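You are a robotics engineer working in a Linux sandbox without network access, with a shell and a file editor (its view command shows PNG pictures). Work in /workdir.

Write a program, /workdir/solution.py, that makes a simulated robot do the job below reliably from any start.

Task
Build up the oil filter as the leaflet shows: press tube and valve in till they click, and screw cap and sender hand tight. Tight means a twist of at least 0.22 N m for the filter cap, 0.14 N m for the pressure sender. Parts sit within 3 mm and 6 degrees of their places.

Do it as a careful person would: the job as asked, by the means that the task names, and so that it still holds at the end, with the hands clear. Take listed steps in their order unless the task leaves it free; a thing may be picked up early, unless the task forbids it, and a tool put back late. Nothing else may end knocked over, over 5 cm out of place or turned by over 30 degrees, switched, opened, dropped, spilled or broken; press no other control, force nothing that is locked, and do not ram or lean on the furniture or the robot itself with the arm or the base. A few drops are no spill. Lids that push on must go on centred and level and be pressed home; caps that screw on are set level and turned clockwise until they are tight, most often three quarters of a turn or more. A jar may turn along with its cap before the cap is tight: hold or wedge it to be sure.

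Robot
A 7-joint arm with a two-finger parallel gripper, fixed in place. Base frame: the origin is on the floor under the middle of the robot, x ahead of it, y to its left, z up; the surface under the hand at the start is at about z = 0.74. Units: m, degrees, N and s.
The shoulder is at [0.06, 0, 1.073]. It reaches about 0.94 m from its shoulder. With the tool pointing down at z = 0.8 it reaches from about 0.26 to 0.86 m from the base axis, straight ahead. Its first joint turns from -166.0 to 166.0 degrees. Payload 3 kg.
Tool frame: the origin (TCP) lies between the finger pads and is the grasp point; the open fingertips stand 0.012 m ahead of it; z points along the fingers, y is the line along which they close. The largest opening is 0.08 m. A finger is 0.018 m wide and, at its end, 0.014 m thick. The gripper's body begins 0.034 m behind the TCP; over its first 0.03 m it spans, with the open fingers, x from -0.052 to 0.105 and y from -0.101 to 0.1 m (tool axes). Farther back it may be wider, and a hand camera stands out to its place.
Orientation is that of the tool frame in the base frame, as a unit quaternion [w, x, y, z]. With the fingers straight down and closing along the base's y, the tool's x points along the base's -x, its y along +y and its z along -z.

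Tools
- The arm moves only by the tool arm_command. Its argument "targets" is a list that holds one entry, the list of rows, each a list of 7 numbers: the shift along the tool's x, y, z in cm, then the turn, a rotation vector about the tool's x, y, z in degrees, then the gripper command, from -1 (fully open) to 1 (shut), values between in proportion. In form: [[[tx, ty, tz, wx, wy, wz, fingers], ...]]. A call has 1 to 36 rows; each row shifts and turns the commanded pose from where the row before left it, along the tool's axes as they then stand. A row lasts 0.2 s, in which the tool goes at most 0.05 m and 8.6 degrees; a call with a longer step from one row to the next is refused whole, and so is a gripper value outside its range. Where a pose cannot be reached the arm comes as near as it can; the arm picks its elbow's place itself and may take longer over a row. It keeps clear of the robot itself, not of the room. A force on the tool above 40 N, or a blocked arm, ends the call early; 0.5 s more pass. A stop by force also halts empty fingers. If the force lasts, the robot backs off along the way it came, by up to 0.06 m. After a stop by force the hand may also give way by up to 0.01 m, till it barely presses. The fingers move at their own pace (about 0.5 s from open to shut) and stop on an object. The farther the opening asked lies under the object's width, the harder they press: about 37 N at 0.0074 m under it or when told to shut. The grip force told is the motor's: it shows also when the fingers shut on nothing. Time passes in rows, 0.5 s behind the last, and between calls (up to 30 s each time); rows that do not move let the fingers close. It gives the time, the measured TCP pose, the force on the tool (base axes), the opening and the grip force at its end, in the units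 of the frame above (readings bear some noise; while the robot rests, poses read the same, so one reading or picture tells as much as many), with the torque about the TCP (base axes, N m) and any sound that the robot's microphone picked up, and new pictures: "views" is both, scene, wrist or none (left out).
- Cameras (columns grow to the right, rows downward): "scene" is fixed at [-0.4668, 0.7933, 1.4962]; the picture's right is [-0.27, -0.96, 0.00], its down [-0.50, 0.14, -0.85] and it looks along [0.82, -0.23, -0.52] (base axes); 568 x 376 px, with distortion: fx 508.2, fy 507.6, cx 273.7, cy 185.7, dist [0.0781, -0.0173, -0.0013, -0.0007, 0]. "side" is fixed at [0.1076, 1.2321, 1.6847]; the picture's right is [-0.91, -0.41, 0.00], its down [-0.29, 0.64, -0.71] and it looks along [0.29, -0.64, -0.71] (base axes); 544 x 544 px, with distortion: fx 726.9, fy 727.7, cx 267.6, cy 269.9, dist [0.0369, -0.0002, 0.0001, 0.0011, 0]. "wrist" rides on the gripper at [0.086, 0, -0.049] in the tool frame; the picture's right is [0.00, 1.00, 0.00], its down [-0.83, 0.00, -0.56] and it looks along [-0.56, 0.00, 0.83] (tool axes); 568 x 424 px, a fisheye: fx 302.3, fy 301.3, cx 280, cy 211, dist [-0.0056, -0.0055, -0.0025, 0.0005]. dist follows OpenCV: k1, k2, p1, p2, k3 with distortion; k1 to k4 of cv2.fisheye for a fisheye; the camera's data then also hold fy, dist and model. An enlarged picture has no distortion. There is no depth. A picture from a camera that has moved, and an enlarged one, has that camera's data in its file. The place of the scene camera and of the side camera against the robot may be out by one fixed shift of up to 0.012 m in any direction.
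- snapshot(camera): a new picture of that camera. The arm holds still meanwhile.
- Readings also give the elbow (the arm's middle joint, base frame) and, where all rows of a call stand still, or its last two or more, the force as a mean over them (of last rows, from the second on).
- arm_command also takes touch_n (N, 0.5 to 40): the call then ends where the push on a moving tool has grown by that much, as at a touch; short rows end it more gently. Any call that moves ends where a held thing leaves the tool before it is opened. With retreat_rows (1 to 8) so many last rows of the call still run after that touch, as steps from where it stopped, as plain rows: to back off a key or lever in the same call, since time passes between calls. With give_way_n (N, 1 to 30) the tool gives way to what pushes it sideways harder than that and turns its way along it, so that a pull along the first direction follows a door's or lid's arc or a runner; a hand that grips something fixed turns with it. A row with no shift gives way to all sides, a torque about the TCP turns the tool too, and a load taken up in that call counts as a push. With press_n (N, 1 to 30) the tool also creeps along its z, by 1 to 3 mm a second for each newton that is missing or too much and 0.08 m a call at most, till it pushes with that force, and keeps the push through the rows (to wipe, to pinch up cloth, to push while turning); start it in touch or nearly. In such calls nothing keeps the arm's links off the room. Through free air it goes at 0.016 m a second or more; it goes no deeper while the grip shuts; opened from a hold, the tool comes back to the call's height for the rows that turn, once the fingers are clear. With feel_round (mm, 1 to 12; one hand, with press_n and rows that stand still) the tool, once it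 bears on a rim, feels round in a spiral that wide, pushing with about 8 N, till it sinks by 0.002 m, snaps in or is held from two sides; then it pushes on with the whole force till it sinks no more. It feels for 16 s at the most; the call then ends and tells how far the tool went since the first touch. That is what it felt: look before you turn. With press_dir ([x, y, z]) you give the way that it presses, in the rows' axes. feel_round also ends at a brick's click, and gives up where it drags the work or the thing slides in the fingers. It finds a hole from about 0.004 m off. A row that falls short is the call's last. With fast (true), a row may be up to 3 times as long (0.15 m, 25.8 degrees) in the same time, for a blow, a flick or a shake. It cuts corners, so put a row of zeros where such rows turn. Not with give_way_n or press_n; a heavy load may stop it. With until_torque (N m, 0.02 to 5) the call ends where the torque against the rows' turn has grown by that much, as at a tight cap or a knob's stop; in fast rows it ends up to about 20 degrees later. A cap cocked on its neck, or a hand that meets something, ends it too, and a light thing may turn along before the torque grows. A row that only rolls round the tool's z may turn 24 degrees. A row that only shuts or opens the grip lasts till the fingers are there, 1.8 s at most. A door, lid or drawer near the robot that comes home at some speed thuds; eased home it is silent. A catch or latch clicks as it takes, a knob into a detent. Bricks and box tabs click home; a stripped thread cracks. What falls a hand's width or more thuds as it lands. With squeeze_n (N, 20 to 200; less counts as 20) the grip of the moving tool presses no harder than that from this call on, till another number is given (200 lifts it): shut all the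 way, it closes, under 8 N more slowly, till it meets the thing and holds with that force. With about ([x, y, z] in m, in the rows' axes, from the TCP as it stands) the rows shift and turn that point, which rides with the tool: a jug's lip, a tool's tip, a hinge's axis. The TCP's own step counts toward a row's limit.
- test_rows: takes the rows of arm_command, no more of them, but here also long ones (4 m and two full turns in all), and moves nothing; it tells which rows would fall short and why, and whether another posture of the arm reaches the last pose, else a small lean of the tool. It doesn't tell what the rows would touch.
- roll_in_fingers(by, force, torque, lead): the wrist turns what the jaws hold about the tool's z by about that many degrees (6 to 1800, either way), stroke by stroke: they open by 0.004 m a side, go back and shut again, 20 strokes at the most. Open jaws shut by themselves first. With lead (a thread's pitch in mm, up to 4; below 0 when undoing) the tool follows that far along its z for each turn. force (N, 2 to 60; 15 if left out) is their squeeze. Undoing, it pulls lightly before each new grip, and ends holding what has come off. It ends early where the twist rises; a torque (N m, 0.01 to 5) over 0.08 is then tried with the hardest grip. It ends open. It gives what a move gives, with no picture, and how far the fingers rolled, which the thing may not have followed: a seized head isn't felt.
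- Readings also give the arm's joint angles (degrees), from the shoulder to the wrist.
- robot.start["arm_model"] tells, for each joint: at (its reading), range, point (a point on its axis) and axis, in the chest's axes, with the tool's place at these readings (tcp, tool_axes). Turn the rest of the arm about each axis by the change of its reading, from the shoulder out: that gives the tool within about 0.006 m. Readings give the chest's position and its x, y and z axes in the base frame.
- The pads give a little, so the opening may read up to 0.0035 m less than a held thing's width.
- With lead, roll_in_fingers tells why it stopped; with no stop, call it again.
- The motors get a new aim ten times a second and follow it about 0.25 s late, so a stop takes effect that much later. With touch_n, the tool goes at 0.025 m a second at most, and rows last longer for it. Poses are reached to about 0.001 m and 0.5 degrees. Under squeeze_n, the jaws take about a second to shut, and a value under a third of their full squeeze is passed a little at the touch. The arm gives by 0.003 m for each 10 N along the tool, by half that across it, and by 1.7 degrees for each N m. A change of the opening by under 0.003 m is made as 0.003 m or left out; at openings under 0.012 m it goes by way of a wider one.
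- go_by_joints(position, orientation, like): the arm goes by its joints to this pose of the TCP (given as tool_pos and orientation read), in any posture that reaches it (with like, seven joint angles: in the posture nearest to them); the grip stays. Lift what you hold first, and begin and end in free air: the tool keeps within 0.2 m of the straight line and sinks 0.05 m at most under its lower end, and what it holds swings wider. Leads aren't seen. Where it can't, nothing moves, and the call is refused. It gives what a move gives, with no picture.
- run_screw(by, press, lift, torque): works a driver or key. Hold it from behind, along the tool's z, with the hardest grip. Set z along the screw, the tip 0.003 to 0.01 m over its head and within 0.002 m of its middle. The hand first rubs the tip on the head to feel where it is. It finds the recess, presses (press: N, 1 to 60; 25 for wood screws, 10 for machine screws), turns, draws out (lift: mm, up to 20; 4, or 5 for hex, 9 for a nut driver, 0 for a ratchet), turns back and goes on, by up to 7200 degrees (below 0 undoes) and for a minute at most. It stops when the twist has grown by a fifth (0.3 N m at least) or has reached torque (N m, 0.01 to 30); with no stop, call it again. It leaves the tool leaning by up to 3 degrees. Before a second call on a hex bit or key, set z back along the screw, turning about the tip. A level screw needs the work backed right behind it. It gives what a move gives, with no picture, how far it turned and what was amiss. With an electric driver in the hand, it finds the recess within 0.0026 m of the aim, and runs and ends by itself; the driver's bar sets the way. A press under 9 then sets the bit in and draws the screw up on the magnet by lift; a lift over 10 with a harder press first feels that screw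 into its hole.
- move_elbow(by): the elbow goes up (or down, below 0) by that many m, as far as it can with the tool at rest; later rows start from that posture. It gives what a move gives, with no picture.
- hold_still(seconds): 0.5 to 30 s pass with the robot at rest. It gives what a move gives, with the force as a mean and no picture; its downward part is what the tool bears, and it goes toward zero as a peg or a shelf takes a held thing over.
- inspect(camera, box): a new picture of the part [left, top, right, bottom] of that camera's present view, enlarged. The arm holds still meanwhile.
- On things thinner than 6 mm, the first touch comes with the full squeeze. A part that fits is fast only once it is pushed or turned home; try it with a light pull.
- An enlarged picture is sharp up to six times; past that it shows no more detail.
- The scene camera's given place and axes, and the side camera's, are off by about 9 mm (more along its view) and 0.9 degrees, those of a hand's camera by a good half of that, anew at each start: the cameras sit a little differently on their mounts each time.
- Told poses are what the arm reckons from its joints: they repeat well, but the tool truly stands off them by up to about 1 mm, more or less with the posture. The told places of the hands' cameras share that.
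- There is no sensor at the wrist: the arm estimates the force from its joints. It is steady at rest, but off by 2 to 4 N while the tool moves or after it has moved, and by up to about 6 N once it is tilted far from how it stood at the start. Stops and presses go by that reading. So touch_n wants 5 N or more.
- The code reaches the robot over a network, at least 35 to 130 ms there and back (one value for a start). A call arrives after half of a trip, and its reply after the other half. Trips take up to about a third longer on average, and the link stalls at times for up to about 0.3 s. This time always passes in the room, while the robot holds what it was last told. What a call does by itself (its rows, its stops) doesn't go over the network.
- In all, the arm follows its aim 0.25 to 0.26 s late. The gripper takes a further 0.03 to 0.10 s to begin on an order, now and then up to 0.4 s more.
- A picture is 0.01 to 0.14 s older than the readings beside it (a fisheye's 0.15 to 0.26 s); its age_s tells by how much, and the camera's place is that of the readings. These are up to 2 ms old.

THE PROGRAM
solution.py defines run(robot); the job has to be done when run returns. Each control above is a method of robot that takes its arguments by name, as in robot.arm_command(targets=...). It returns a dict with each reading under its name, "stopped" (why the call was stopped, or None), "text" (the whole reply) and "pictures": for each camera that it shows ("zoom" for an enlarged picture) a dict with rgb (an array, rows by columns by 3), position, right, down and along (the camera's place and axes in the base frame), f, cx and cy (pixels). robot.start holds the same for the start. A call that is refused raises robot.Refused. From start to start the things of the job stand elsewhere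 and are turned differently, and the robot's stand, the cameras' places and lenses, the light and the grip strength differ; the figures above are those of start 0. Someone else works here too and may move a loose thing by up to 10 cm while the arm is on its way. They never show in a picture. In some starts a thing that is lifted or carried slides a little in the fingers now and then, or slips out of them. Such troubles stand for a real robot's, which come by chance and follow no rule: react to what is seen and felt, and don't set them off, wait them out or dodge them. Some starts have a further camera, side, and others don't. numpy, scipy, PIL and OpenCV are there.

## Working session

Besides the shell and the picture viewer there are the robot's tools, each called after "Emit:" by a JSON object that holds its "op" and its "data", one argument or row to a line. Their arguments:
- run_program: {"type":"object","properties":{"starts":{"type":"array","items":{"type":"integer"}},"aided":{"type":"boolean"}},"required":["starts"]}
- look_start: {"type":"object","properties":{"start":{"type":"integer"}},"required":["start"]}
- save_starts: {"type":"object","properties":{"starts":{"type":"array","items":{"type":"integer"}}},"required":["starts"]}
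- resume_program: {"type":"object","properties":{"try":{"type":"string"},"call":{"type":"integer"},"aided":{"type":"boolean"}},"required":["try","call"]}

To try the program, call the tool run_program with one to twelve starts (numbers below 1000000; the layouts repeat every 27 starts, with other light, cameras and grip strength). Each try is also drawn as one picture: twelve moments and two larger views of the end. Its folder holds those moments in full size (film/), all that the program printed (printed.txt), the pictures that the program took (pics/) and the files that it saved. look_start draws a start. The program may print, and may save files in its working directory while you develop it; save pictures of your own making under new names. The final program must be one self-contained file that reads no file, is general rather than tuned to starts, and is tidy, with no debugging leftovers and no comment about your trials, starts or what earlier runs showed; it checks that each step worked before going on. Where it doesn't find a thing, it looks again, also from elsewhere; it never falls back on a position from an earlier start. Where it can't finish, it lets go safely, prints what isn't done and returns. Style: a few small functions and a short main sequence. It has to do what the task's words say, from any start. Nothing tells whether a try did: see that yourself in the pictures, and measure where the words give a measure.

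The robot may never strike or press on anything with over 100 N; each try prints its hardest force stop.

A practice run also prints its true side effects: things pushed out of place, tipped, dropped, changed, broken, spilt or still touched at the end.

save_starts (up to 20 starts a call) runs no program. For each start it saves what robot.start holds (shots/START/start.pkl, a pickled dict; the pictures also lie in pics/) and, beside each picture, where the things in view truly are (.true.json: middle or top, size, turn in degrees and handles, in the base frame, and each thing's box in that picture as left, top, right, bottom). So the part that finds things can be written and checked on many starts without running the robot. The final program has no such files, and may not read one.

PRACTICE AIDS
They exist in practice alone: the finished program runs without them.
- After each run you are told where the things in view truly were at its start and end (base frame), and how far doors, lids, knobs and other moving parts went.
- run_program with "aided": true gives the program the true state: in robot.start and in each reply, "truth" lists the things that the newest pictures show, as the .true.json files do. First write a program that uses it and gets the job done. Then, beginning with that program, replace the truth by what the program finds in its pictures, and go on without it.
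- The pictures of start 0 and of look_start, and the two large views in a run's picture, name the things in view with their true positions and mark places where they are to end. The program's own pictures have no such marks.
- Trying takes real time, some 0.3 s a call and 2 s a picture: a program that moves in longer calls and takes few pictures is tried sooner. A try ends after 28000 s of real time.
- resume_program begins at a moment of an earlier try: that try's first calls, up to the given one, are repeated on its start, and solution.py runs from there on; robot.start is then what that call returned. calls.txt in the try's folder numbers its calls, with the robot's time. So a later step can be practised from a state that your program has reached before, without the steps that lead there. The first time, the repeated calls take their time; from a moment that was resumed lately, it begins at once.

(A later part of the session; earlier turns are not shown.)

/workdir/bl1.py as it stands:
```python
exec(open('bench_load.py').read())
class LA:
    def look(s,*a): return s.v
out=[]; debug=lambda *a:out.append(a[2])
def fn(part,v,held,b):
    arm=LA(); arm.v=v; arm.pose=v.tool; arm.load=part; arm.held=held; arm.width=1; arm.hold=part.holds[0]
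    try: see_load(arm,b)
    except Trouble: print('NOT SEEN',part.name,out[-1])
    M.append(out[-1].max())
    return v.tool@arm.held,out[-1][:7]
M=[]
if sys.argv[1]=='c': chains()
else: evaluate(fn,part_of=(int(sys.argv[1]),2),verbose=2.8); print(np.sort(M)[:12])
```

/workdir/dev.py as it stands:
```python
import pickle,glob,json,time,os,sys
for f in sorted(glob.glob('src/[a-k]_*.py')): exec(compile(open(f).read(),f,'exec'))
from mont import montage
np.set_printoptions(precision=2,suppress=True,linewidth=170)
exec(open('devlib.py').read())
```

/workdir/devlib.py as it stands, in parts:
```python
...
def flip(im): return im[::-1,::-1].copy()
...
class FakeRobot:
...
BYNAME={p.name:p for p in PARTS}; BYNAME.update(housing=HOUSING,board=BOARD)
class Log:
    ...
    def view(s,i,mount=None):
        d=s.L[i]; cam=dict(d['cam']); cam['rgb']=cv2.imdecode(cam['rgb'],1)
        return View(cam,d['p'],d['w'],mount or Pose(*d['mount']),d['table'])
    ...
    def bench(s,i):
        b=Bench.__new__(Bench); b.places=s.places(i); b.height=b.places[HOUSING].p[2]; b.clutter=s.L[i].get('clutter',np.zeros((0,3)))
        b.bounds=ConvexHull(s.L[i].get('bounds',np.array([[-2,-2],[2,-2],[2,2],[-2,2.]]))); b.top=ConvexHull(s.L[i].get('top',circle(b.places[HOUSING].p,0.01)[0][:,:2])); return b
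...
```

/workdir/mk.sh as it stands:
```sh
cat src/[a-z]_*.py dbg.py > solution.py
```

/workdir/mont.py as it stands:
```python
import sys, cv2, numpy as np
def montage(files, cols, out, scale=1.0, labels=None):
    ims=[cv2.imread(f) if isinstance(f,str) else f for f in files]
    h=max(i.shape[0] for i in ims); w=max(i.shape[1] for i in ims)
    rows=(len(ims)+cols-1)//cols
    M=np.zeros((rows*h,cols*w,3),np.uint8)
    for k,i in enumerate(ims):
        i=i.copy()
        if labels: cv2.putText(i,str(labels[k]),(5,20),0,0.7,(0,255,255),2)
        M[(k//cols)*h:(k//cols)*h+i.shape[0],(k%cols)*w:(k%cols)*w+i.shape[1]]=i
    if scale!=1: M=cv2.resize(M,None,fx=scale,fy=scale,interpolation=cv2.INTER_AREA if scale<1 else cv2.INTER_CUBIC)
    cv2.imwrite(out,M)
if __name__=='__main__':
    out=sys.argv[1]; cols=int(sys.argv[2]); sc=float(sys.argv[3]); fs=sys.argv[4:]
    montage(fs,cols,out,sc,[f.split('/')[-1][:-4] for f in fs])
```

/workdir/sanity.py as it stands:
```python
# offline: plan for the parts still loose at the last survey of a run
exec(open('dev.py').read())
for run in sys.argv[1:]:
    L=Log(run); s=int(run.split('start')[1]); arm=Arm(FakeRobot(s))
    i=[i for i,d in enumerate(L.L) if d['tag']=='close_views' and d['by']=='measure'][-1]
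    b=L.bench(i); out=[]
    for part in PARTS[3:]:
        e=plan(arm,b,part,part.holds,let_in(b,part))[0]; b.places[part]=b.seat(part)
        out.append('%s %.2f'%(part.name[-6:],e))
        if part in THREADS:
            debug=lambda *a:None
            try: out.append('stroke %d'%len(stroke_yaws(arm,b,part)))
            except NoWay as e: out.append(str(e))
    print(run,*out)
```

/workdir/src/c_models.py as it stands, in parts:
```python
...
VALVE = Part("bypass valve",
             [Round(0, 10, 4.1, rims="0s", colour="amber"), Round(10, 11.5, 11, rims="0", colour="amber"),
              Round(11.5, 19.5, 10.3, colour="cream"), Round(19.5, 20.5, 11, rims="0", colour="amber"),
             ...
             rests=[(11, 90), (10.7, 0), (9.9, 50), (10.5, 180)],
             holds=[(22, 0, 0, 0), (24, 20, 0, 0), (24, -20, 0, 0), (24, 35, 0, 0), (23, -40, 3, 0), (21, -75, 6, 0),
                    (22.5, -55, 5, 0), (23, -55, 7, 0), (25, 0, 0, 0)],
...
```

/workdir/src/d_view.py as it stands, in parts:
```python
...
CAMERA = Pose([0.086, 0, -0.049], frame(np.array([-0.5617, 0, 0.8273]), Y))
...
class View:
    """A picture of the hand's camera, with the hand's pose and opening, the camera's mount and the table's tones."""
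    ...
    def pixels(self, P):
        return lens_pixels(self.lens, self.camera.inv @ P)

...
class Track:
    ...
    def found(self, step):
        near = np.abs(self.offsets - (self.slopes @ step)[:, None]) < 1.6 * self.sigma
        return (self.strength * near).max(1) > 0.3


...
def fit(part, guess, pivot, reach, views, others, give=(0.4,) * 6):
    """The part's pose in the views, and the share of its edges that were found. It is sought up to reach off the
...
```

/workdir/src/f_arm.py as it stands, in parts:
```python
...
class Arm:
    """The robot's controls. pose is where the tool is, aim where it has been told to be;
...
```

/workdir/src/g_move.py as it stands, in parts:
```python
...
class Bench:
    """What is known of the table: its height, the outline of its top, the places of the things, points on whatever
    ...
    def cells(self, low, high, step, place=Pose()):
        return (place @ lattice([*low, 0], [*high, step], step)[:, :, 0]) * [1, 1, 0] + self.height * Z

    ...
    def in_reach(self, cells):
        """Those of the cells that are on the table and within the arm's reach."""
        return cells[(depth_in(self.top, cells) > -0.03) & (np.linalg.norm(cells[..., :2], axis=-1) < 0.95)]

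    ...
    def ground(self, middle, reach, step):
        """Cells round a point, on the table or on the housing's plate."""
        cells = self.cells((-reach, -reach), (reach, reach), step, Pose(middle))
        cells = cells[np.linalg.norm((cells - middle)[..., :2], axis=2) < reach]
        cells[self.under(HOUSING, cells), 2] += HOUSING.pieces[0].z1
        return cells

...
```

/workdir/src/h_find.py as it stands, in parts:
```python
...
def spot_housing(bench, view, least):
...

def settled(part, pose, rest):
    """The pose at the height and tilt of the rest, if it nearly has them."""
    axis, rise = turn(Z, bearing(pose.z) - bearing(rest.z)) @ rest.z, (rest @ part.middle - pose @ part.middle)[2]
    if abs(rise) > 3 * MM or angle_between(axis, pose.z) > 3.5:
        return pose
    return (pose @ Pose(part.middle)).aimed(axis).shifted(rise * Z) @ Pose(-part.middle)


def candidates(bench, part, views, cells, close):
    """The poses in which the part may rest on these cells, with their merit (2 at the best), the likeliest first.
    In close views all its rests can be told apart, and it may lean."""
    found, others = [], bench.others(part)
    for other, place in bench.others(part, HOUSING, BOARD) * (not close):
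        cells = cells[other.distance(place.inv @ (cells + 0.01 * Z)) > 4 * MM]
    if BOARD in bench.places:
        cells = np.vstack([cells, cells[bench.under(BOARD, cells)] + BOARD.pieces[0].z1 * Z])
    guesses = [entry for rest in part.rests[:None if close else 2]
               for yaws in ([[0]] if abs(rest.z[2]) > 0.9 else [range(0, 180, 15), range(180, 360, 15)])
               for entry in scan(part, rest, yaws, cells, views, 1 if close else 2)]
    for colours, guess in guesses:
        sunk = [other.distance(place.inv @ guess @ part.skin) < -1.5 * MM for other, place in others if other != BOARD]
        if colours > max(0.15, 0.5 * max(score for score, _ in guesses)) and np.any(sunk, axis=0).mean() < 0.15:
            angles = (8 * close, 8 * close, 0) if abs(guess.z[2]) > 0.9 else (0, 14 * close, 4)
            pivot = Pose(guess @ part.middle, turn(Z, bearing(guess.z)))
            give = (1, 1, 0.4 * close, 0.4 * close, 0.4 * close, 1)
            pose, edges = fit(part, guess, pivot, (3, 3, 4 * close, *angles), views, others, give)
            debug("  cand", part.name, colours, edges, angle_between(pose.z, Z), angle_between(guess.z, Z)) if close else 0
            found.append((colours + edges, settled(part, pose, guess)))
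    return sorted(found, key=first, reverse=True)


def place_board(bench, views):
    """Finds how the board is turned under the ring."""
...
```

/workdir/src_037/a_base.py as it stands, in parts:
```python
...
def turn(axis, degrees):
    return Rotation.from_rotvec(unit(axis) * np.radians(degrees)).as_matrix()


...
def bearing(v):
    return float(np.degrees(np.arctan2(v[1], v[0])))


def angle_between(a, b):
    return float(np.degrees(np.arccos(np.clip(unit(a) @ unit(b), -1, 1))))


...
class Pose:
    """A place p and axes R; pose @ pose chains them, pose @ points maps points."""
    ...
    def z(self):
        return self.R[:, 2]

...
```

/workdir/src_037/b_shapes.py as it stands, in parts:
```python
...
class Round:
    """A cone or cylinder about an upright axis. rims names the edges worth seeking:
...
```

View /workdir/v/a.png

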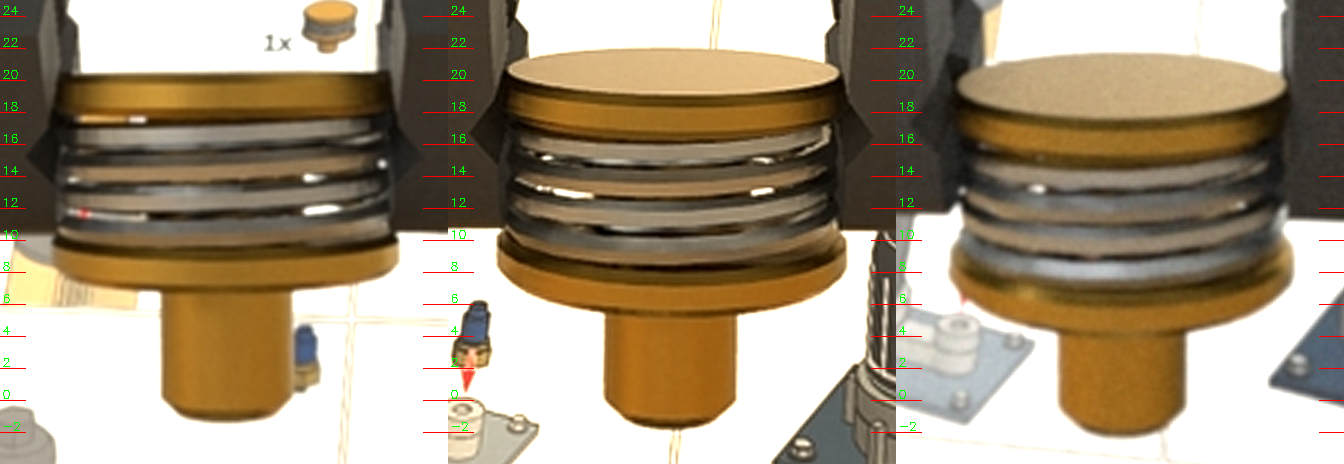

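```bash
cd /workdir && python - <<'E'
s=open('src/c_models.py').read()
a=s.index('             [Round(0, 10, 4.1'); b=s.index('             holds=[(22, 0, 0, 0)')
s=s[:a]+'''             [Round(0, 1, 3.2, 4.1, rims="0", colour="amber"), Round(1, 9.1, 4.1, rims="0s", colour="amber"),
              Round(9.1, 11, 10.9, rims="01s", colour="amber"), Round(11, 18.9, 10.2, colour="cream"),
              Round(18.9, 21.1, 10.6, rims="0s", colour="amber"), Round(21.1, 21.5, 10.6, 10.2, rims="1", colour="amber")],
             rests=[(10.9, 90), (10.75, 0), (9.4, 50), (10.75, 180)],
'''+s[b:]
open('src/c_models.py','w').write(s)
E
sed -i 's/else: evaluate(fn,part_of=(int(sys.argv\[1\]),2),verbose=2.8)/else: evaluate(fn,only=[BYNAME[n] for n in sys.argv[2:]],part_of=(int(sys.argv[1]),2),verbose=2.3)/' bl1.py
(OMP_NUM_THREADS=1 python bl1.py 0 "bypass valve" > v/bl0.txt 2>&1 & OMP_NUM_THREADS=1 python bl1.py 1 "bypass valve" > v/bl1.txt 2>&1; wait); cat v/bl0.txt; echo; cat v/bl1.txt
cat > y5.py <<'E'
# offline: close measurements of a part on logs
exec(open('dev.py').read())
debug=lambda *a:None
part=BYNAME[sys.argv[2]]; n=0
for run in sorted(glob.glob('runs/04[2-9]_*'))[int(sys.argv[1])::2]:
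    L=Log(run); seen=[]
    for i,d in enumerate(L.L[:-1]):
        if d['tag']=='close_views' and d['by']=='measure' and L.L[i-1]['tag']!='close_views' and part.name in d['truth']:
            T=d['truth'][part.name]; v=L.view(i); c=np.array(T['centre'])
            if np.abs(v.pixels(c)-284).max()>60 or any(np.linalg.norm(c-s)<0.002 for s in seen): continue
            seen.append(c); b=L.bench(i); V=[v,L.view(i+1)]
            f=candidates(b,part,V,b.ground(c+[0.003,0.002,0],0.02,0.003),True)
            print(run[5:],i,[(round(float(m),2),round(angle_between(p.z,Z))) for m,p in f[:3]],f and ((f[0][1]@part.middle-c)*1e3).round(1),T['tilt'])
E
(OMP_NUM_THREADS=1 python y5.py 0 "bypass valve" > v/bl0.txt 2>&1 & OMP_NUM_THREADS=1 python y5.py 1 "bypass valve" > v/bl1.txt 2>&1; wait); cat v/bl0.txt; cat v/bl1.txt
```

```text
037_start8 48  valve before [ 1.   0.3 -0.9] after [ 0.4 -0.1  0.1] tilt 5/0 [0.9  0.82]
037_start8 49  valve before [-0.3  0.2  1. ] after [-0.1  0.2  0.9] tilt 6/1 [0.93 0.85]
bypass valve 40 med 0.98 p90 1.93 max 2.1 tilt p90 1.7 max 5.4
[0.84 0.87 0.87 0.88 0.89 0.89 0.89 0.89 0.89 0.9  0.9  0.9 ]

041_start19 56  valve before [ 3.   0.8 -0.3] after [ 3.5 -0.5  0.3] tilt 2/0 [0.94 0.86]
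041_start19 57  valve before [ 2.6 -0.4 -0.1] after [ 2.4 -0.4 -0. ] tilt 3/4 [0.91 0.83]
041_start19 58  valve before [ 2.3 -1.   0.3] after [ 2.1 -1.   0.7] tilt 2/4 [0.94 0.86]
bypass valve 39 med 1.17 p90 1.80 max 3.5 tilt p90 1.6 max 2.2
[0.87 0.87 0.88 0.88 0.88 0.88 0.89 0.89 0.9  0.91 0.91 0.91]
042_start13 32 [(1.69, 5), (1.37, 31), (1.35, 30)] [2.1 0.9 0.6] 0
042_start28 38 [(1.73, 0), (1.37, 34), (1.37, 34)] [ 0.3  0.1 -0.2] 0
042_start41 27 [] [] 0
042_start46 93 [(1.62, 90), (1.2, 90), (1.17, 55)] [-0.4  0.1  0.3] 90
042_start52 55 [(1.57, 90), (1.23, 90), (1.13, 50)] [0.  0.6 0.3] 90
042_start52 84 [(1.54, 45), (1.1, 70), (1.07, 17)] [-0.6 -0.2 -0.2] 50
042_start60 25 [(1.56, 6), (1.35, 34), (1.25, 30)] [ 0.   1.9 -2.1] 0
042_start60 46 [(1.39, 90), (1.28, 71), (1.26, 54)] [-0.8  1.1 -1.8] 90
042_start15 38 [(1.67, 0), (1.3, 46), (1.24, 42)] [ 0.  -0.1 -0.4] 0
042_start45 45 [(1.62, 9), (1.3, 30), (1.22, 31)] [-0.   2.2  1. ] 0
042_start49 46 [(1.58, 4), (1.14, 34), (0.9, 180)] [0.1 1.1 0.2] 0
042_start59 46 [(1.79, 0), (1.37, 34), (1.37, 31)] [-0.3  0.7 -0.2] 0
042_start62 38 [(1.65, 5), (1.37, 31), (1.32, 32)] [1.8 0.2 1.3] 0
```

```bash
cd /workdir && python - <<'E'
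s=open('src/h_find.py').read()
a=s.index('def settled'); b=s.index('def candidates')
s=s[:a]+s[b:]
a=s.index('            angles = (8 * close'); b=s.index('    return sorted(found, key=first, reverse=True)\n\n\ndef place_board')
s=s[:a]+'''            pivot = Pose(guess @ part.middle, turn(Z, bearing(guess.z)))
            angles = (8, 8, 0) if abs(guess.z[2]) > 0.9 else (0, 14, 4)
            pose, edges = fit(part, guess, pivot, (3, 3, 0, 0, 0, angles[2]), views, others, (1, 1, 0, 0, 0, 1))
            found.append((colours + edges, pose))
            if close:
                pose, edges = fit(part, guess, pivot, (3, 3, 4, *angles), views, others, (1, 1, 0.4, 0.4, 0.4, 1))
                found.append((colours + edges - 0.1, pose))
'''+s[b:]
open('src/h_find.py','w').write(s)
E
for f in runs/042_*/debug.txt; do echo $f $(grep "^touch\|^housing\|\]housing" $f | head -4 | cut -c1-60 | tr '\n' ' '); done | cut -c10-220
(OMP_NUM_THREADS=1 python y5.py 0 "bypass valve" > v/bl0.txt 2>&1 & OMP_NUM_THREADS=1 python y5.py 1 "bypass valve" > v/bl1.txt 2>&1; wait); cat v/bl0.txt; cat v/bl1.txt
```

```text
start13/debug.txt housing [610.42 -14.66 740.62] -89.798 [ 2.72 -5.07 -0.6 -7 touch 806.5 [-0.9 -0.9 6.4] touch 806.5 [-0.7 -1.2 7.8] housing [610.41 -14.66 740.3 ] -89.8 [ 2.72 -5.06 -0.29 -7.5
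start15/debug.txt housing [441.81 562.44 739.7 ] -44.968 [ 4.9 2.88 6.49 -8 touch 806.1 [-1.4 0.7 1.4] touch 806.1 [-2.7 -1.4 7. ] housing [441.81 562.45 739.9 ] -44.969 [ 4.9 2.88 6.3 -8
start28/debug.txt housing [476.95 455.88 740.43] -45.093 [-4.91 1.6 13.58 6 touch 806.2 [-1.9 -2. 5.1] touch 806.2 [-2.3 -2.5 7. ] housing [476.95 455.87 740. ] -45.093 [-4.91 1.61 14. 6
start34/debug.txt
start41/debug.txt housing [406.71 597.11 739.29] -45.12 [ 2.88 -2. 6.48 -5. touch 806.1 [-0.6 0.3 1.2] touch 806.1 [-1.8 -1.9 6.4] housing [406.72 597.12 739.9 ] -45.121 [ 2.87 -2. 5.9 -5
start45/debug.txt housing [441.97 562.29 738.16] -45.447 [ 5.95 -5.99 -4.1 0 touch 806.5 [-1.1 -1.1 -0.5] touch 806.4 [-2.9 -4.1 6.9] housing [442.01 562.33 740.19] -45.422 [ 5.93 -6.06 -6.06 0
start46/debug.txt housing [406.46 597.35 737.73] -45.218 [-6.55 0.05 2.44 3 touch 806.6 [ 2.4 0.7 -0.4] touch 806.6 [ 0.7 -2.2 6.8] housing [406.5 597.41 740.39] -45.209 [-6.56 0.03 -0.13 3
start49/debug.txt housing [406.54 526.83 738.63] -44.822 [ 8.29 -0.2 0.3 touch 806.5 [-2.1 -0.9 2.8] touch 806.5 [-3.4 -2.8 7.7] housing [406.57 526.88 740.29] -44.831 [ 8.28 -0.18 -1.31
start52/debug.txt housing [406.09 597.86 740.15] -45.032 [-2.47 -2.33 -5.58 1 touch 806.6 [-1.5 -0.9 0.2] touch 806.6 [-3.1 -4. 7.3] housing [406.09 597.86 740.4 ] -45.03 [-2.47 -2.34 -5.83 1.
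start59/debug.txt housing [547.8 456.27 737.85] -45.025 [ 8.62 -2.32 -6.09 -3 touch 806.3 [-0.6 -0.2 0.9] touch 806.3 [-2.4 -1.6 6.6] housing [547.85 456.31 740.09] -45.022 [ 8.6 -2.33 -8.25 -3
start60/debug.txt housing [406.09 597.84 737.37] -44.665 [ 0.65 -2.36 -4.28 -8 touch 804.5 [-0.5 -0.8 0.9] touch 804.5 [-2.3 -3.3 6.8] housing [406.1 597.86 738.3 ] -44.668 [ 0.64 -2.35 -5.17 -8
start62/debug.txt housing [406.93 526.38 740.77] -44.408 [ 1.87 -3.84 7.53 touch 806.8 [-0.1 -1.5 -2.5] touch 806.8 [-3. -5.6 7.8] housing [406.93 526.37 740.6 ] -44.408 [ 1.87 -3.85 7.69
042_start13 32 [(1.64, 0), (1.59, 5), (1.27, 31)] [1.9 0.9 0.1] 0
042_start28 38 [(1.67, 0), (1.63, 1), (1.27, 34)] [-0.  -0.2 -0.2] 0
042_start41 27 [] [] 0
042_start46 93 [(1.61, 90), (1.52, 90), (1.17, 90)] [-0.4  0.2  0.3] 90
042_start52 55 [(1.57, 90), (1.47, 89), (1.26, 90)] [0.  0.5 0.3] 90
042_start52 84 [(1.45, 50), (1.44, 45), (1.04, 90)] [-0.6 -0.5  0.8] 50
042_start60 25 [(1.53, 0), (1.46, 6), (1.25, 34)] [-0.2  1.4 -2. ] 0
042_start60 46 [(1.29, 92), (1.25, 50), (1.23, 90)] [-0.8  1.1 -1.4] 90
042_start15 38 [(1.61, 0), (1.57, 1), (1.2, 46)] [-0.3 -0.5 -0.4] 0
042_start45 45 [(1.54, 0), (1.52, 9), (1.2, 30)] [-0.2  1.5 -0.1] 0
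042_start49 46 [(1.48, 0), (1.48, 4), (1.04, 34)] [0.1 0.5 0. ] 0
042_start59 46 [(1.78, 0), (1.69, 1), (1.27, 34)] [-0.2  0.8 -0.2] 0
042_start62 38 [(1.58, 0), (1.55, 5), (1.27, 31)] [1.7 0.3 0.4] 0
```

```bash
cd /workdir && cat > y6.py <<'E'
exec(open('dev.py').read())
for s in list(range(27))[int(sys.argv[1])::2]+[34]:
    out=[]; debug=lambda *a:out.append(a)
    r=FakeRobot(s); arm=Arm(r); b=Bench(arm)
    v=View(r.start['pictures']['wrist'],arm.pose.p,0.08,CAMERA,arm.table) if s<27 else Log('042_start34').view(0)
    try: spot_housing(b,v,0.36)
    except NotSeen: pass
    m=b.in_reach(b.cells((-1,-1),(1,1),0.01)).mean(0)
    print(s,'%.2f'%out[0][1],out[0][2][:2],'%.0f'%out[0][3],'mid %.0f'%bearing(m),end=' | ')
E
(OMP_NUM_THREADS=1 python y6.py 0 > v/bl0.txt 2>&1 & OMP_NUM_THREADS=1 python y6.py 1 > v/bl1.txt 2>&1; wait); cat v/bl0.txt; echo; cat v/bl1.txt; sh mk.sh; python sanity.py 041_start25
```

```text
0 0.58 [0.44 0.49] -49 mid 44 | 2 0.55 [0.44 0.57] -45 mid 31 | 4 0.57 [ 0.61 -0.02] -86 mid -5 | 6 0.53 [0.4 0.6] -41 mid 59 | 8 0.53 [0.4  0.53] -38 mid 50 | 10 0.61 [0.52 0.56] -45 mid 39 | 12 0.56 [0.45 0.49] -41 mid 47 | 14 0.51 [0.4  0.59] -38 mid 34 | 16 0.55 [0.51 0.41] -45 mid 23 | 18 0.46 [0.48 0.53] 124 mid 25 | 20 0.56 [0.61 0.03] -90 mid -1 | 22 0.61 [0.41 0.52] -45 mid 39 | 24 0.59 [0.44 0.49] -45 mid 29 | 26 0.56 [0.44 0.49] -45 mid 22 | 34 0.42 [0.51 0.49] -53 mid 18 | 
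1 0.47 [0.49 0.45] -56 mid 42 | 3 0.52 [0.51 0.49] -45 mid 48 | 5 0.44 [0.55 0.45] -41 mid 44 | 7 0.54 [0.52 0.5 ] -49 mid 31 | 9 0.56 [0.45 0.5 ] -49 mid 31 | 11 0.57 [0.51 0.49] -45 mid 34 | 13 0.51 [ 0.61 -0.01] -90 mid -4 | 15 0.58 [0.46 0.56] -49 mid 49 | 17 0.57 [0.55 0.45] -45 mid 29 | 19 0.48 [0.41 0.6 ] -45 mid 36 | 21 0.50 [0.46 0.53] -38 mid 53 | 23 0.56 [ 0.61 -0.02] -90 mid -0 | 25 0.53 [0.41 0.6 ] -45 mid 52 | 34 0.42 [0.51 0.49] -53 mid 18 | 041_start25 g ring 0.80 er cap 0.88 stroke 35 sender 0.74 stroke 16
```

Emit:
{"op": "run_program", "data": {
  "starts": [60,34,62,16,17,20,21,23,24,26,87,79],
  "aided": true
}}

```text
start 60: the program ran to its end; ended at 1135 s after 432 calls; force stops 0; side effects: none; picture: runs/043_start60/film.png
truly, at the start (base frame, m): filter element middle [0.28, 0.53, 0.771], turned 56.0 degrees; sealing ring middle [0.569, 0.373, 0.766], turned -41.0 degrees; centre tube middle [0.616, 0.463, 0.783], turned -41.0 degrees; bypass valve middle [0.461, 0.581, 0.757], turned 163.0 degrees; filter cap middle [0.383, 0.75, 0.773], turned -109.0 degrees; pressure sender middle [0.429, 0.534, 0.757], turned -145.0 degrees
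truly, at the end (base frame, m): filter element middle [0.406, 0.598, 0.807], turned 49.0 degrees; sealing ring middle [0.569, 0.373, 0.766], turned -41.0 degrees; centre tube middle [0.406, 0.598, 0.803], turned -23.0 degrees; bypass valve middle [0.222, 0.588, 0.751], turned -87.0 degrees; filter cap middle [0.383, 0.75, 0.773], turned -109.0 degrees; pressure sender middle [0.365, 0.378, 0.751], turned 127.0 degrees; parts board middle [0.595, 0.403, 0.752], turned -41.0 degrees; leaflet middle [0.664, 0.752, 0.873], turned -36.0 degrees; slim relay middle [0.123, 0.822, 0.763], turned -45.0 degrees; cube relay middle [0.163, 0.862, 0.763], turned -45.0 degrees; fuse puller middle [0.203, 0.902, 0.765], turned -45.0 degrees; relay carrier middle [0.145, 0.88, 0.748], turned -45.0 degrees; cube relay middle [0.087, 0.859, 0.763], turned -45.0 degrees; slim relay middle [0.126, 0.899, 0.763], turned -45.0 degrees
bypass valve: the arm was stopped on its way: the held thing left the tool; the commanded pose is now the measured one
bypass valve: the hand cannot get at it
bypass valve: the hand cannot get at it
bypass valve: the hand cannot get at it
bypass valve: the hand cannot get at it
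bypass valve: the hand cannot get at it
bypass valve: the hand cannot get at it
bypass valve: the hand cannot get at it
bypass valve: the hand cannot get at it
bypass valve: the hand cannot get at it
not done: bypass valve, sealing ring, filter cap, pressure sender

start 34: the program ran to its end; ended at 1005 s after 469 calls; force stops 0; side effects: none; picture: runs/043_start34/film.png
truly, at the start (base frame, m): filter element middle [0.403, 0.433, 0.771], turned 127.0 degrees; sealing ring middle [0.681, 0.3, 0.766], turned -52.0 degrees; centre tube middle [0.745, 0.38, 0.783], turned -52.0 degrees; bypass valve middle [0.501, 0.322, 0.751], turned 5.0 degrees; filter cap middle [0.587, 0.597, 0.773], turned -117.0 degrees; pressure sender middle [0.669, 0.555, 0.751], turned -74.0 degrees
truly, at the end (base frame, m): filter element middle [0.513, 0.492, 0.807], turned 124.0 degrees; sealing ring middle [0.512, 0.491, 0.782], turned 4.0 degrees; centre tube middle [0.512, 0.492, 0.803], turned -35.0 degrees; bypass valve middle [0.512, 0.492, 0.842], turned 15.0 degrees; filter cap middle [0.512, 0.492, 0.831], turned -112.0 degrees; pressure sender middle [0.569, 0.435, 0.79], turned -122.0 degrees; parts board middle [0.713, 0.324, 0.752], turned -52.0 degrees; leaflet middle [0.755, 0.707, 0.873], turned -45.0 degrees; slim relay middle [0.23, 0.716, 0.763], turned -45.0 degrees; cube relay middle [0.269, 0.756, 0.763], turned -45.0 degrees; fuse puller middle [0.309, 0.796, 0.765], turned -45.0 degrees
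centre tube: it is no longer where it was
the filter is built up

start 62: the program ran to its end; ended at 1024 s after 506 calls; force stops 0; side effects: none; picture: runs/043_start62/film.png
truly, at the start (base frame, m): filter element middle [0.346, 0.788, 0.771], turned 114.0 degrees; sealing ring middle [0.576, 0.374, 0.766], turned -60.0 degrees; centre tube middle [0.65, 0.443, 0.783], turned -60.0 degrees; bypass valve middle [0.48, 0.503, 0.757], turned -168.0 degrees; filter cap middle [0.332, 0.658, 0.773], turned -75.0 degrees; pressure sender middle [0.496, 0.62, 0.751], turned 27.0 degrees; slim relay middle [0.123, 0.752, 0.763], turned -45.0 degrees
truly, at the end (base frame, m): filter element middle [0.407, 0.527, 0.807], turned 120.0 degrees; sealing ring middle [0.406, 0.527, 0.782], turned -128.0 degrees; centre tube middle [0.406, 0.527, 0.803], turned -44.0 degrees; bypass valve middle [0.406, 0.527, 0.842], turned -140.0 degrees; filter cap middle [0.406, 0.527, 0.831], turned -31.0 degrees; pressure sender middle [0.463, 0.47, 0.79], turned -103.0 degrees; parts board middle [0.61, 0.393, 0.752], turned -60.0 degrees; leaflet middle [0.62, 0.728, 0.873], turned -43.0 degrees; fuse puller middle [0.203, 0.831, 0.765], turned -45.0 degrees
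the filter is built up

start 16: the program ran to its end; ended at 906 s after 418 calls; force stops 0; side effects: none; picture: runs/043_start16/film.png
truly, at the start (base frame, m): filter element middle [0.238, 0.489, 0.771], turned -149.0 degrees; sealing ring middle [0.626, 0.255, 0.766], turned -60.0 degrees; centre tube middle [0.7, 0.325, 0.783], turned -60.0 degrees; bypass valve middle [0.563, 0.503, 0.751], turned -105.0 degrees; filter cap middle [0.391, 0.287, 0.773], turned -38.0 degrees; pressure sender middle [0.805, 0.249, 0.751], turned 107.0 degrees; parts board middle [0.661, 0.275, 0.752], turned -60.0 degrees
truly, at the end (base frame, m): filter element middle [0.513, 0.421, 0.807], turned -173.0 degrees; sealing ring middle [0.513, 0.421, 0.782], turned 62.0 degrees; centre tube middle [0.513, 0.421, 0.803], turned -44.0 degrees; bypass valve middle [0.513, 0.421, 0.842], turned -87.0 degrees; filter cap middle [0.513, 0.421, 0.831], turned -14.0 degrees; pressure sender middle [0.569, 0.364, 0.79], turned 160.0 degrees; parts board middle [0.661, 0.275, 0.752], turned -60.0 degrees; leaflet middle [0.777, 0.599, 0.873], turned -47.0 degrees; slim relay middle [0.23, 0.646, 0.763], turned -45.0 degrees; cube relay middle [0.269, 0.685, 0.763], turned -45.0 degrees; fuse puller middle [0.309, 0.725, 0.765], turned -45.0 degrees
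the filter is built up

start 17: the program ran to its end; ended at 801 s after 377 calls; force stops 0; side effects: none; picture: runs/043_start17/film.png
truly, at the start (base frame, m): filter element middle [0.48, 0.699, 0.771], turned -109.0 degrees; sealing ring middle [0.668, 0.315, 0.766], turned -50.0 degrees; centre tube middle [0.727, 0.398, 0.783], turned -50.0 degrees; bypass valve middle [0.649, 0.524, 0.751], turned -116.0 degrees; filter cap middle [0.516, 0.573, 0.773], turned 56.0 degrees; pressure sender middle [0.76, 0.178, 0.751], turned -156.0 degrees; parts board middle [0.698, 0.341, 0.752], turned -50.0 degrees
truly, at the end (base frame, m): filter element middle [0.548, 0.456, 0.807], turned -125.0 degrees; sealing ring middle [0.548, 0.456, 0.782], turned 27.0 degrees; centre tube middle [0.548, 0.456, 0.803], turned -39.0 degrees; bypass valve middle [0.548, 0.456, 0.842], turned 95.0 degrees; filter cap middle [0.548, 0.456, 0.831], turned 115.0 degrees; pressure sender middle [0.604, 0.4, 0.79], turned 173.0 degrees; parts board middle [0.698, 0.341, 0.752], turned -50.0 degrees; leaflet middle [0.805, 0.617, 0.873], turned -46.0 degrees; slim relay middle [0.265, 0.681, 0.763], turned -45.0 degrees; cube relay middle [0.304, 0.721, 0.763], turned -45.0 degrees; fuse puller middle [0.344, 0.76, 0.765], turned -45.0 degrees
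the filter is built up

start 20: the program ran to its end; ended at 828 s after 375 calls; force stops 0; side effects: none; picture: runs/043_start20/film.png
truly, at the start (base frame, m): filter element middle [0.707, 0.194, 0.771], turned -72.0 degrees; sealing ring middle [0.537, -0.176, 0.766], turned -119.0 degrees; centre tube middle [0.635, -0.203, 0.783], turned -119.0 degrees; bypass valve middle [0.679, 0.085, 0.751], turned -107.0 degrees; filter cap middle [0.581, 0.158, 0.773], turned -35.0 degrees; pressure sender middle [0.454, -0.028, 0.751], turned 52.0 degrees; parts board middle [0.572, -0.196, 0.752], turned -119.0 degrees
truly, at the end (base frame, m): filter element middle [0.61, 0.035, 0.807], turned -84.0 degrees; sealing ring middle [0.61, 0.035, 0.782], turned -160.0 degrees; centre tube middle [0.61, 0.035, 0.803], turned -98.0 degrees; bypass valve middle [0.61, 0.035, 0.842], turned -91.0 degrees; filter cap middle [0.61, 0.035, 0.831], turned -10.0 degrees; pressure sender middle [0.61, -0.045, 0.79], turned -165.0 degrees; parts board middle [0.572, -0.196, 0.752], turned -119.0 degrees; leaflet middle [0.915, -0.016, 0.873], turned -92.0 degrees; slim relay middle [0.569, 0.394, 0.763], turned -90.0 degrees; cube relay middle [0.625, 0.394, 0.763], turned -90.0 degrees; fuse puller middle [0.681, 0.394, 0.765], turned -90.0 degrees
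the filter is built up

start 21: the program ran to its end; ended at 906 s after 399 calls; force stops 0; side effects: none; picture: runs/043_start21/film.png
truly, at the start (base frame, m): filter element middle [0.599, 0.6, 0.771], turned 67.0 degrees; sealing ring middle [0.639, 0.401, 0.766], turned -38.0 degrees; centre tube middle [0.681, 0.494, 0.783], turned -38.0 degrees; bypass valve middle [0.69, 0.313, 0.751], turned 76.0 degrees; filter cap middle [0.363, 0.718, 0.773], turned 159.0 degrees; pressure sender middle [0.386, 0.452, 0.751], turned -51.0 degrees; slim relay middle [0.194, 0.752, 0.763], turned -45.0 degrees; cube relay middle [0.157, 0.788, 0.763], turned -45.0 degrees
truly, at the end (base frame, m): filter element middle [0.477, 0.527, 0.807], turned 72.0 degrees; sealing ring middle [0.477, 0.527, 0.782], turned -34.0 degrees; centre tube middle [0.477, 0.527, 0.803], turned -30.0 degrees; bypass valve middle [0.477, 0.527, 0.842], turned 102.0 degrees; filter cap middle [0.477, 0.527, 0.831], turned -45.0 degrees; pressure sender middle [0.534, 0.47, 0.79], turned -177.0 degrees; parts board middle [0.664, 0.433, 0.752], turned -38.0 degrees; leaflet middle [0.656, 0.79, 0.873], turned -43.0 degrees; slim relay middle [0.194, 0.752, 0.763], turned -45.0 degrees; cube relay middle [0.234, 0.791, 0.763], turned -45.0 degrees; fuse puller middle [0.273, 0.831, 0.765], turned -45.0 degrees
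filter element: the fingers did not close on it
the filter is built up

start 23: the program ran to its end; ended at 805 s after 370 calls; force stops 0; side effects: none; picture: runs/043_start23/film.png
truly, at the start (base frame, m): filter element middle [0.739, -0.104, 0.771], turned -125.0 degrees; sealing ring middle [0.507, -0.257, 0.766], turned -107.0 degrees; centre tube middle [0.609, -0.263, 0.783], turned -107.0 degrees; bypass valve middle [0.756, 0.071, 0.751], turned 111.0 degrees; filter cap middle [0.468, -0.029, 0.773], turned 58.0 degrees; pressure sender middle [0.515, 0.058, 0.751], turned -14.0 degrees; parts board middle [0.545, -0.268, 0.752], turned -107.0 degrees
truly, at the end (base frame, m): filter element middle [0.611, -0.015, 0.807], turned -118.0 degrees; sealing ring middle [0.61, -0.015, 0.782], turned -53.0 degrees; centre tube middle [0.61, -0.015, 0.803], turned -84.0 degrees; bypass valve middle [0.61, -0.015, 0.842], turned 103.0 degrees; filter cap middle [0.61, -0.015, 0.831], turned -5.0 degrees; pressure sender middle [0.61, -0.095, 0.79], turned 101.0 degrees; parts board middle [0.545, -0.268, 0.752], turned -107.0 degrees; leaflet middle [0.912, -0.065, 0.873], turned -90.0 degrees; slim relay middle [0.569, 0.344, 0.763], turned -90.0 degrees; cube relay middle [0.625, 0.344, 0.763], turned -90.0 degrees; fuse puller middle [0.681, 0.344, 0.765], turned -90.0 degrees
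the filter is built up

start 24: the program ran to its end; ended at 1054 s after 471 calls; force stops 0; side effects: none; picture: runs/043_start24/film.png
truly, at the start (base frame, m): filter element middle [0.289, 0.466, 0.771], turned 89.0 degrees; sealing ring middle [0.596, 0.275, 0.766], turned -25.0 degrees; centre tube middle [0.616, 0.374, 0.783], turned -25.0 degrees; bypass valve middle [0.332, 0.535, 0.751], turned 123.0 degrees; filter cap middle [0.489, 0.621, 0.773], turned -13.0 degrees; pressure sender middle [0.733, 0.393, 0.751], turned -40.0 degrees; parts board middle [0.613, 0.311, 0.752], turned -25.0 degrees
truly, at the end (base frame, m): filter element middle [0.442, 0.491, 0.807], turned -176.0 degrees; sealing ring middle [0.442, 0.492, 0.782], turned 43.0 degrees; centre tube middle [0.442, 0.491, 0.803], turned -8.0 degrees; bypass valve middle [0.442, 0.491, 0.842], turned 145.0 degrees; filter cap middle [0.442, 0.491, 0.831], turned -17.0 degrees; pressure sender middle [0.499, 0.435, 0.79], turned -117.0 degrees; parts board middle [0.613, 0.31, 0.752], turned -25.0 degrees; leaflet middle [0.635, 0.734, 0.873], turned -47.0 degrees; slim relay middle [0.159, 0.716, 0.763], turned -45.0 degrees; cube relay middle [0.199, 0.756, 0.763], turned -45.0 degrees; fuse puller middle [0.238, 0.795, 0.765], turned -45.0 degrees
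filter element: it slipped out of the fingers
filter element: the arm was stopped on its way: the held thing left the tool; the commanded pose is now the measured one
the filter is built up

start 26: the program ran to its end; ended at 910 s after 414 calls; force stops 0; side effects: none; picture: runs/043_start26/film.png
truly, at the start (base frame, m): filter element middle [0.577, 0.492, 0.771], turned 96.0 degrees; sealing ring middle [0.546, 0.285, 0.766], turned -33.0 degrees; centre tube middle [0.579, 0.382, 0.783], turned -33.0 degrees; bypass valve middle [0.535, 0.552, 0.751], turned 124.0 degrees; filter cap middle [0.373, 0.611, 0.773], turned 12.0 degrees; pressure sender middle [0.69, 0.393, 0.751], turned 174.0 degrees; parts board middle [0.567, 0.319, 0.752], turned -33.0 degrees
truly, at the end (base frame, m): filter element middle [0.442, 0.492, 0.807], turned 103.0 degrees; sealing ring middle [0.442, 0.492, 0.782], turned 10.0 degrees; centre tube middle [0.442, 0.491, 0.803], turned -18.0 degrees; bypass valve middle [0.442, 0.491, 0.842], turned 106.0 degrees; filter cap middle [0.442, 0.491, 0.831], turned -54.0 degrees; pressure sender middle [0.499, 0.435, 0.79], turned -179.0 degrees; parts board middle [0.567, 0.319, 0.752], turned -33.0 degrees; leaflet middle [0.606, 0.685, 0.873], turned -46.0 degrees; slim relay middle [0.159, 0.716, 0.763], turned -45.0 degrees; cube relay middle [0.199, 0.756, 0.763], turned -45.0 degrees; fuse puller middle [0.238, 0.795, 0.765], turned -45.0 degrees
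the filter is built up

start 87: the program ran to its end; ended at 1310 s after 527 calls; force stops 0; side effects: none; picture: runs/043_start87/film.png
truly, at the start (base frame, m): filter element middle [0.28, 0.53, 0.771], turned 56.0 degrees; sealing ring middle [0.569, 0.373, 0.766], turned -41.0 degrees; centre tube middle [0.616, 0.463, 0.783], turned -41.0 degrees; bypass valve middle [0.461, 0.581, 0.757], turned 163.0 degrees; filter cap middle [0.383, 0.75, 0.773], turned -109.0 degrees; pressure sender middle [0.429, 0.534, 0.757], turned -145.0 degrees
truly, at the end (base frame, m): filter element middle [0.407, 0.598, 0.807], turned 44.0 degrees; sealing ring middle [0.406, 0.598, 0.782], turned 70.0 degrees; centre tube middle [0.407, 0.598, 0.803], turned -23.0 degrees; bypass valve middle [0.407, 0.598, 0.842], turned -46.0 degrees; filter cap middle [0.407, 0.598, 0.831], turned -20.0 degrees; pressure sender middle [0.463, 0.541, 0.79], turned -171.0 degrees; parts board middle [0.595, 0.403, 0.752], turned -41.0 degrees; leaflet middle [0.664, 0.751, 0.873], turned -36.0 degrees; slim relay middle [0.124, 0.822, 0.763], turned -45.0 degrees; cube relay middle [0.163, 0.862, 0.763], turned -45.0 degrees
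centre tube: the hand met something
filter element: it is no longer where it was
the filter is built up

start 79: the program ran to its end; ended at 1209 s after 531 calls; force stops 0; side effects: none; picture: runs/043_start79/film.png
truly, at the start (base frame, m): filter element middle [0.3, 0.541, 0.771], turned -177.0 degrees; sealing ring middle [0.495, 0.38, 0.766], turned -30.0 degrees; centre tube middle [0.523, 0.478, 0.783], turned -30.0 degrees; bypass valve middle [0.552, 0.664, 0.751], turned -39.0 degrees; filter cap middle [0.461, 0.694, 0.773], turned -114.0 degrees; pressure sender middle [0.467, 0.587, 0.757], turned 178.0 degrees
truly, at the end (base frame, m): filter element middle [0.406, 0.598, 0.807], turned 178.0 degrees; sealing ring middle [0.406, 0.597, 0.782], turned 79.0 degrees; centre tube middle [0.406, 0.598, 0.803], turned -19.0 degrees; bypass valve middle [0.406, 0.598, 0.842], turned -177.0 degrees; filter cap middle [0.406, 0.598, 0.831], turned -28.0 degrees; pressure sender middle [0.463, 0.541, 0.79], turned 180.0 degrees; parts board middle [0.515, 0.415, 0.752], turned -30.0 degrees; leaflet middle [0.657, 0.79, 0.873], turned -45.0 degrees; slim relay middle [0.123, 0.822, 0.763], turned -45.0 degrees; cube relay middle [0.163, 0.862, 0.763], turned -45.0 degrees
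the filter is built up
```

```bash
cd /workdir && sed -n '/===== bypass valve/,$p' runs/043_start60/debug.txt | grep -v "cand\|^board\|survey [sf]\|survey pr" | cut -c1-200 | head -24; grep -n -B6 "TROUBLE the hand met" runs/043_start87/debug.txt | cut -c1-200; grep -h "twist\|^done\|wipe_down\|push_home" runs/043_*/debug.txt | cut -c1-50 | grep -v done | tr '\n' ';'
```

```text
===== bypass valve set_in None t 1730.164
survey bypass valve (1.36, 90, array([172., 635., 749.])) (1.05, 90, array([171., 628., 749.]))
  [pic 72 close_views]  [pic 73 close_views]measure bypass valve (1.6, 90) (1.5, 90) (1.18, 50) [166.82 637.8  749.1 ] ERR [-1.2 -0.2 -1.9] tilt 90.0/90
plan 0.814 (76, 15, -14, 75)
  [pic 74 pick]hover 0.916 [-0.65 -0.46  0.  ] ERR [-1.8 -0.7 -1.9] tilt 90.0/90
grip 0.021 0.022 [-0.    0.48  0.11] [ 1.3 -0.6  0.8]
  STOP the held thing left the tool; the commanded pose is now the measured one t 680.0 [-0.1  0.4  1.3]
TROUBLE the arm was stopped on its way: the held thing left the tool; the commanded pose is now the measured one the held thing left the tool; the commanded pose is now the measured one
  [pic 75 close_views]  [pic 76 close_views]seat bypass valve 0.473 0.07 [-0.17  1.01 -0.89] 0.087 ERR [183.3  10.4  88.1] tilt 0.1/180 110.698
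===== bypass valve set_in None t 1864.581
survey bypass valve (1.38, 0, array([222., 588., 749.])) (1.16, 90, array([224., 586., 749.]))
  [pic 81 close_views]  [pic 82 close_views]measure bypass valve (1.71, 180) (1.62, 177) (1.46, 5) [220.54 587.96 748.94] ERR [-1.5 -0.  -2.1] tilt 180.0/180
plan 0.0 None
TROUBLE the hand cannot get at it None
  [pic 83 close_views]  [pic 84 close_views]seat bypass valve 0.491 0.08 [-0.3   1.15 -1.54] 0.238 ERR [183.1  10.5  87.4] tilt 0.2/180 135.561
===== bypass valve set_in None t 1959.457
survey bypass valve (1.42, 0, array([222., 588., 749.])) (1.15, 90, array([225., 584., 749.]))
  [pic 89 close_views]  [pic 90 close_views]measure bypass valve (1.68, 180) (1.6, 179) (1.38, 0) [221.01 588.23 748.94] ERR [-1.   0.2 -2.1] tilt 180.0/180
plan 0.0 None
TROUBLE the hand cannot get at it None
  [pic 91 close_views]  [pic 92 close_views]seat bypass valve 0.5 0.085 [ 0.29  1.47 -2.04] 0.051 ERR [183.7  10.8  86.9] tilt 0.1/180 4.004
===== bypass valve set_in None t 2052.472
survey bypass valve (1.32, 0, array([223., 589., 749.])) (1.12, 90, array([226., 586., 749.]))
  [pic 97 close_views]  [pic 98 close_views]measure bypass valve (1.8, 180) (1.73, 179) (1.41, 4) [220.92 588.42 748.94] ERR [-1.1  0.4 -2.1] tilt 180.0/180
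54-board [0.86, 0.7, 0.66, 0.57, 0.57, 0.52] 48.859
55-  [pic 34 close_views]  [pic 35 close_views]measure bypass valve (1.5, 50) (1.4, 50) (1.39, 50) [466.5  585.37 755.1 ] ERR [-0.5  0.4  0.1] tilt 50.0/50
56-aside bypass valve 10
57-aside bypass valve [0.17 0.64 0.74] 180 0.0 None
58-aside bypass valve [0.17 0.64 0.74] 120 0.271 (array([ 6.03,  0.  , 21.06]), array([-0.71,  0.  , -0.71]), np.float64(0.021789559670176387))
59-  [pic 36 pick]hover 0.901 [ 0.4  -0.68  0.  ] ERR [-0.1 -0.3  0.1] tilt 50.0/50
60:TROUBLE the hand met something stopped in row 4: the force on the tool changed by as much as was asked; the commanded pose now lies on the row's line, as far along as the tool got
 twist 0.54; twist 0.42; twist 0.98; twist 0.69; twist 0.63; twist 0.56; twist 0.58; twist 0.42; twist 0.85; twist 0.68; twist 0.85; twist 0.64;===== sealing ring wipe_down [ 1.83 16.13] t 1293.; twist 1.26; twist 0.82; twist 0.62; twist 0.55;===== sealing ring wipe_down [ 0.62 13.08] t 1189.; twist 0.51; twist 0.69; twist 0.81; twist 0.57; twist 1.01; twist 0.57;
```

```bash
cd /workdir && grep -H "measure filter element\|seat filter element" runs/04[1-3]_*/debug.txt | grep -v "/0 \|/0$\|/1 \|/1$" | cut -c6-220; cat > y7.py <<'E'
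exec(open('dev.py').read())
ims=[]
for run in sorted(glob.glob('runs/04[1-9]_*')):
    L=Log(run)
    for i,d in enumerate(L.L):
        T=d['truth'].get('filter element')
        if T and T['tilt']>60 and d['tag'] in('close_views','pick','see_load'):
            v=L.view(i)
            if np.abs(v.pixels(np.array(T['centre']))-284).max()<120: print(run,i,d['tag'],T['tilt']); ims.append(cv2.resize(flip(v.rgb[...,::-1]),(400,400)))
ims=ims[:6]
while len(ims)%3: ims.append(ims[0]*0)
if ims: cv2.imwrite('v/a.png',np.vstack([np.hstack(ims[k:k+3]) for k in range(0,len(ims),3)]))
E
python y7.py
```

```text
043_start24/debug.txt:  [pic 35 close_views]  [pic 36 close_views]seat filter element 0.258 -0.046 [ 0.79 -1.98  1.52] 4.725 ERR [124.4 177.8  45.9] tilt 4.7/90 164.218
043_start24/debug.txt:  [pic 41 close_views]  [pic 42 close_views]measure filter element (1.82, 90) (1.79, 90) (1.72, 90) [319.22 311.16 763.25] ERR [0.2 0.2 0.3] tilt 89.9/90
043_start24/debug.txt:  [pic 48 close_views]  [pic 49 close_views]measure filter element (1.72, 90) (1.71, 90) (1.62, 90) [203.57 569.66 763.22] ERR [ 0.6 -0.3  0.2] tilt 90.0/90
runs/043_start24 41 close_views 90
runs/043_start24 42 close_views 90
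runs/043_start24 43 pick 90
runs/043_start24 48 close_views 90
runs/043_start24 49 close_views 90
runs/043_start24 50 pick 90
```

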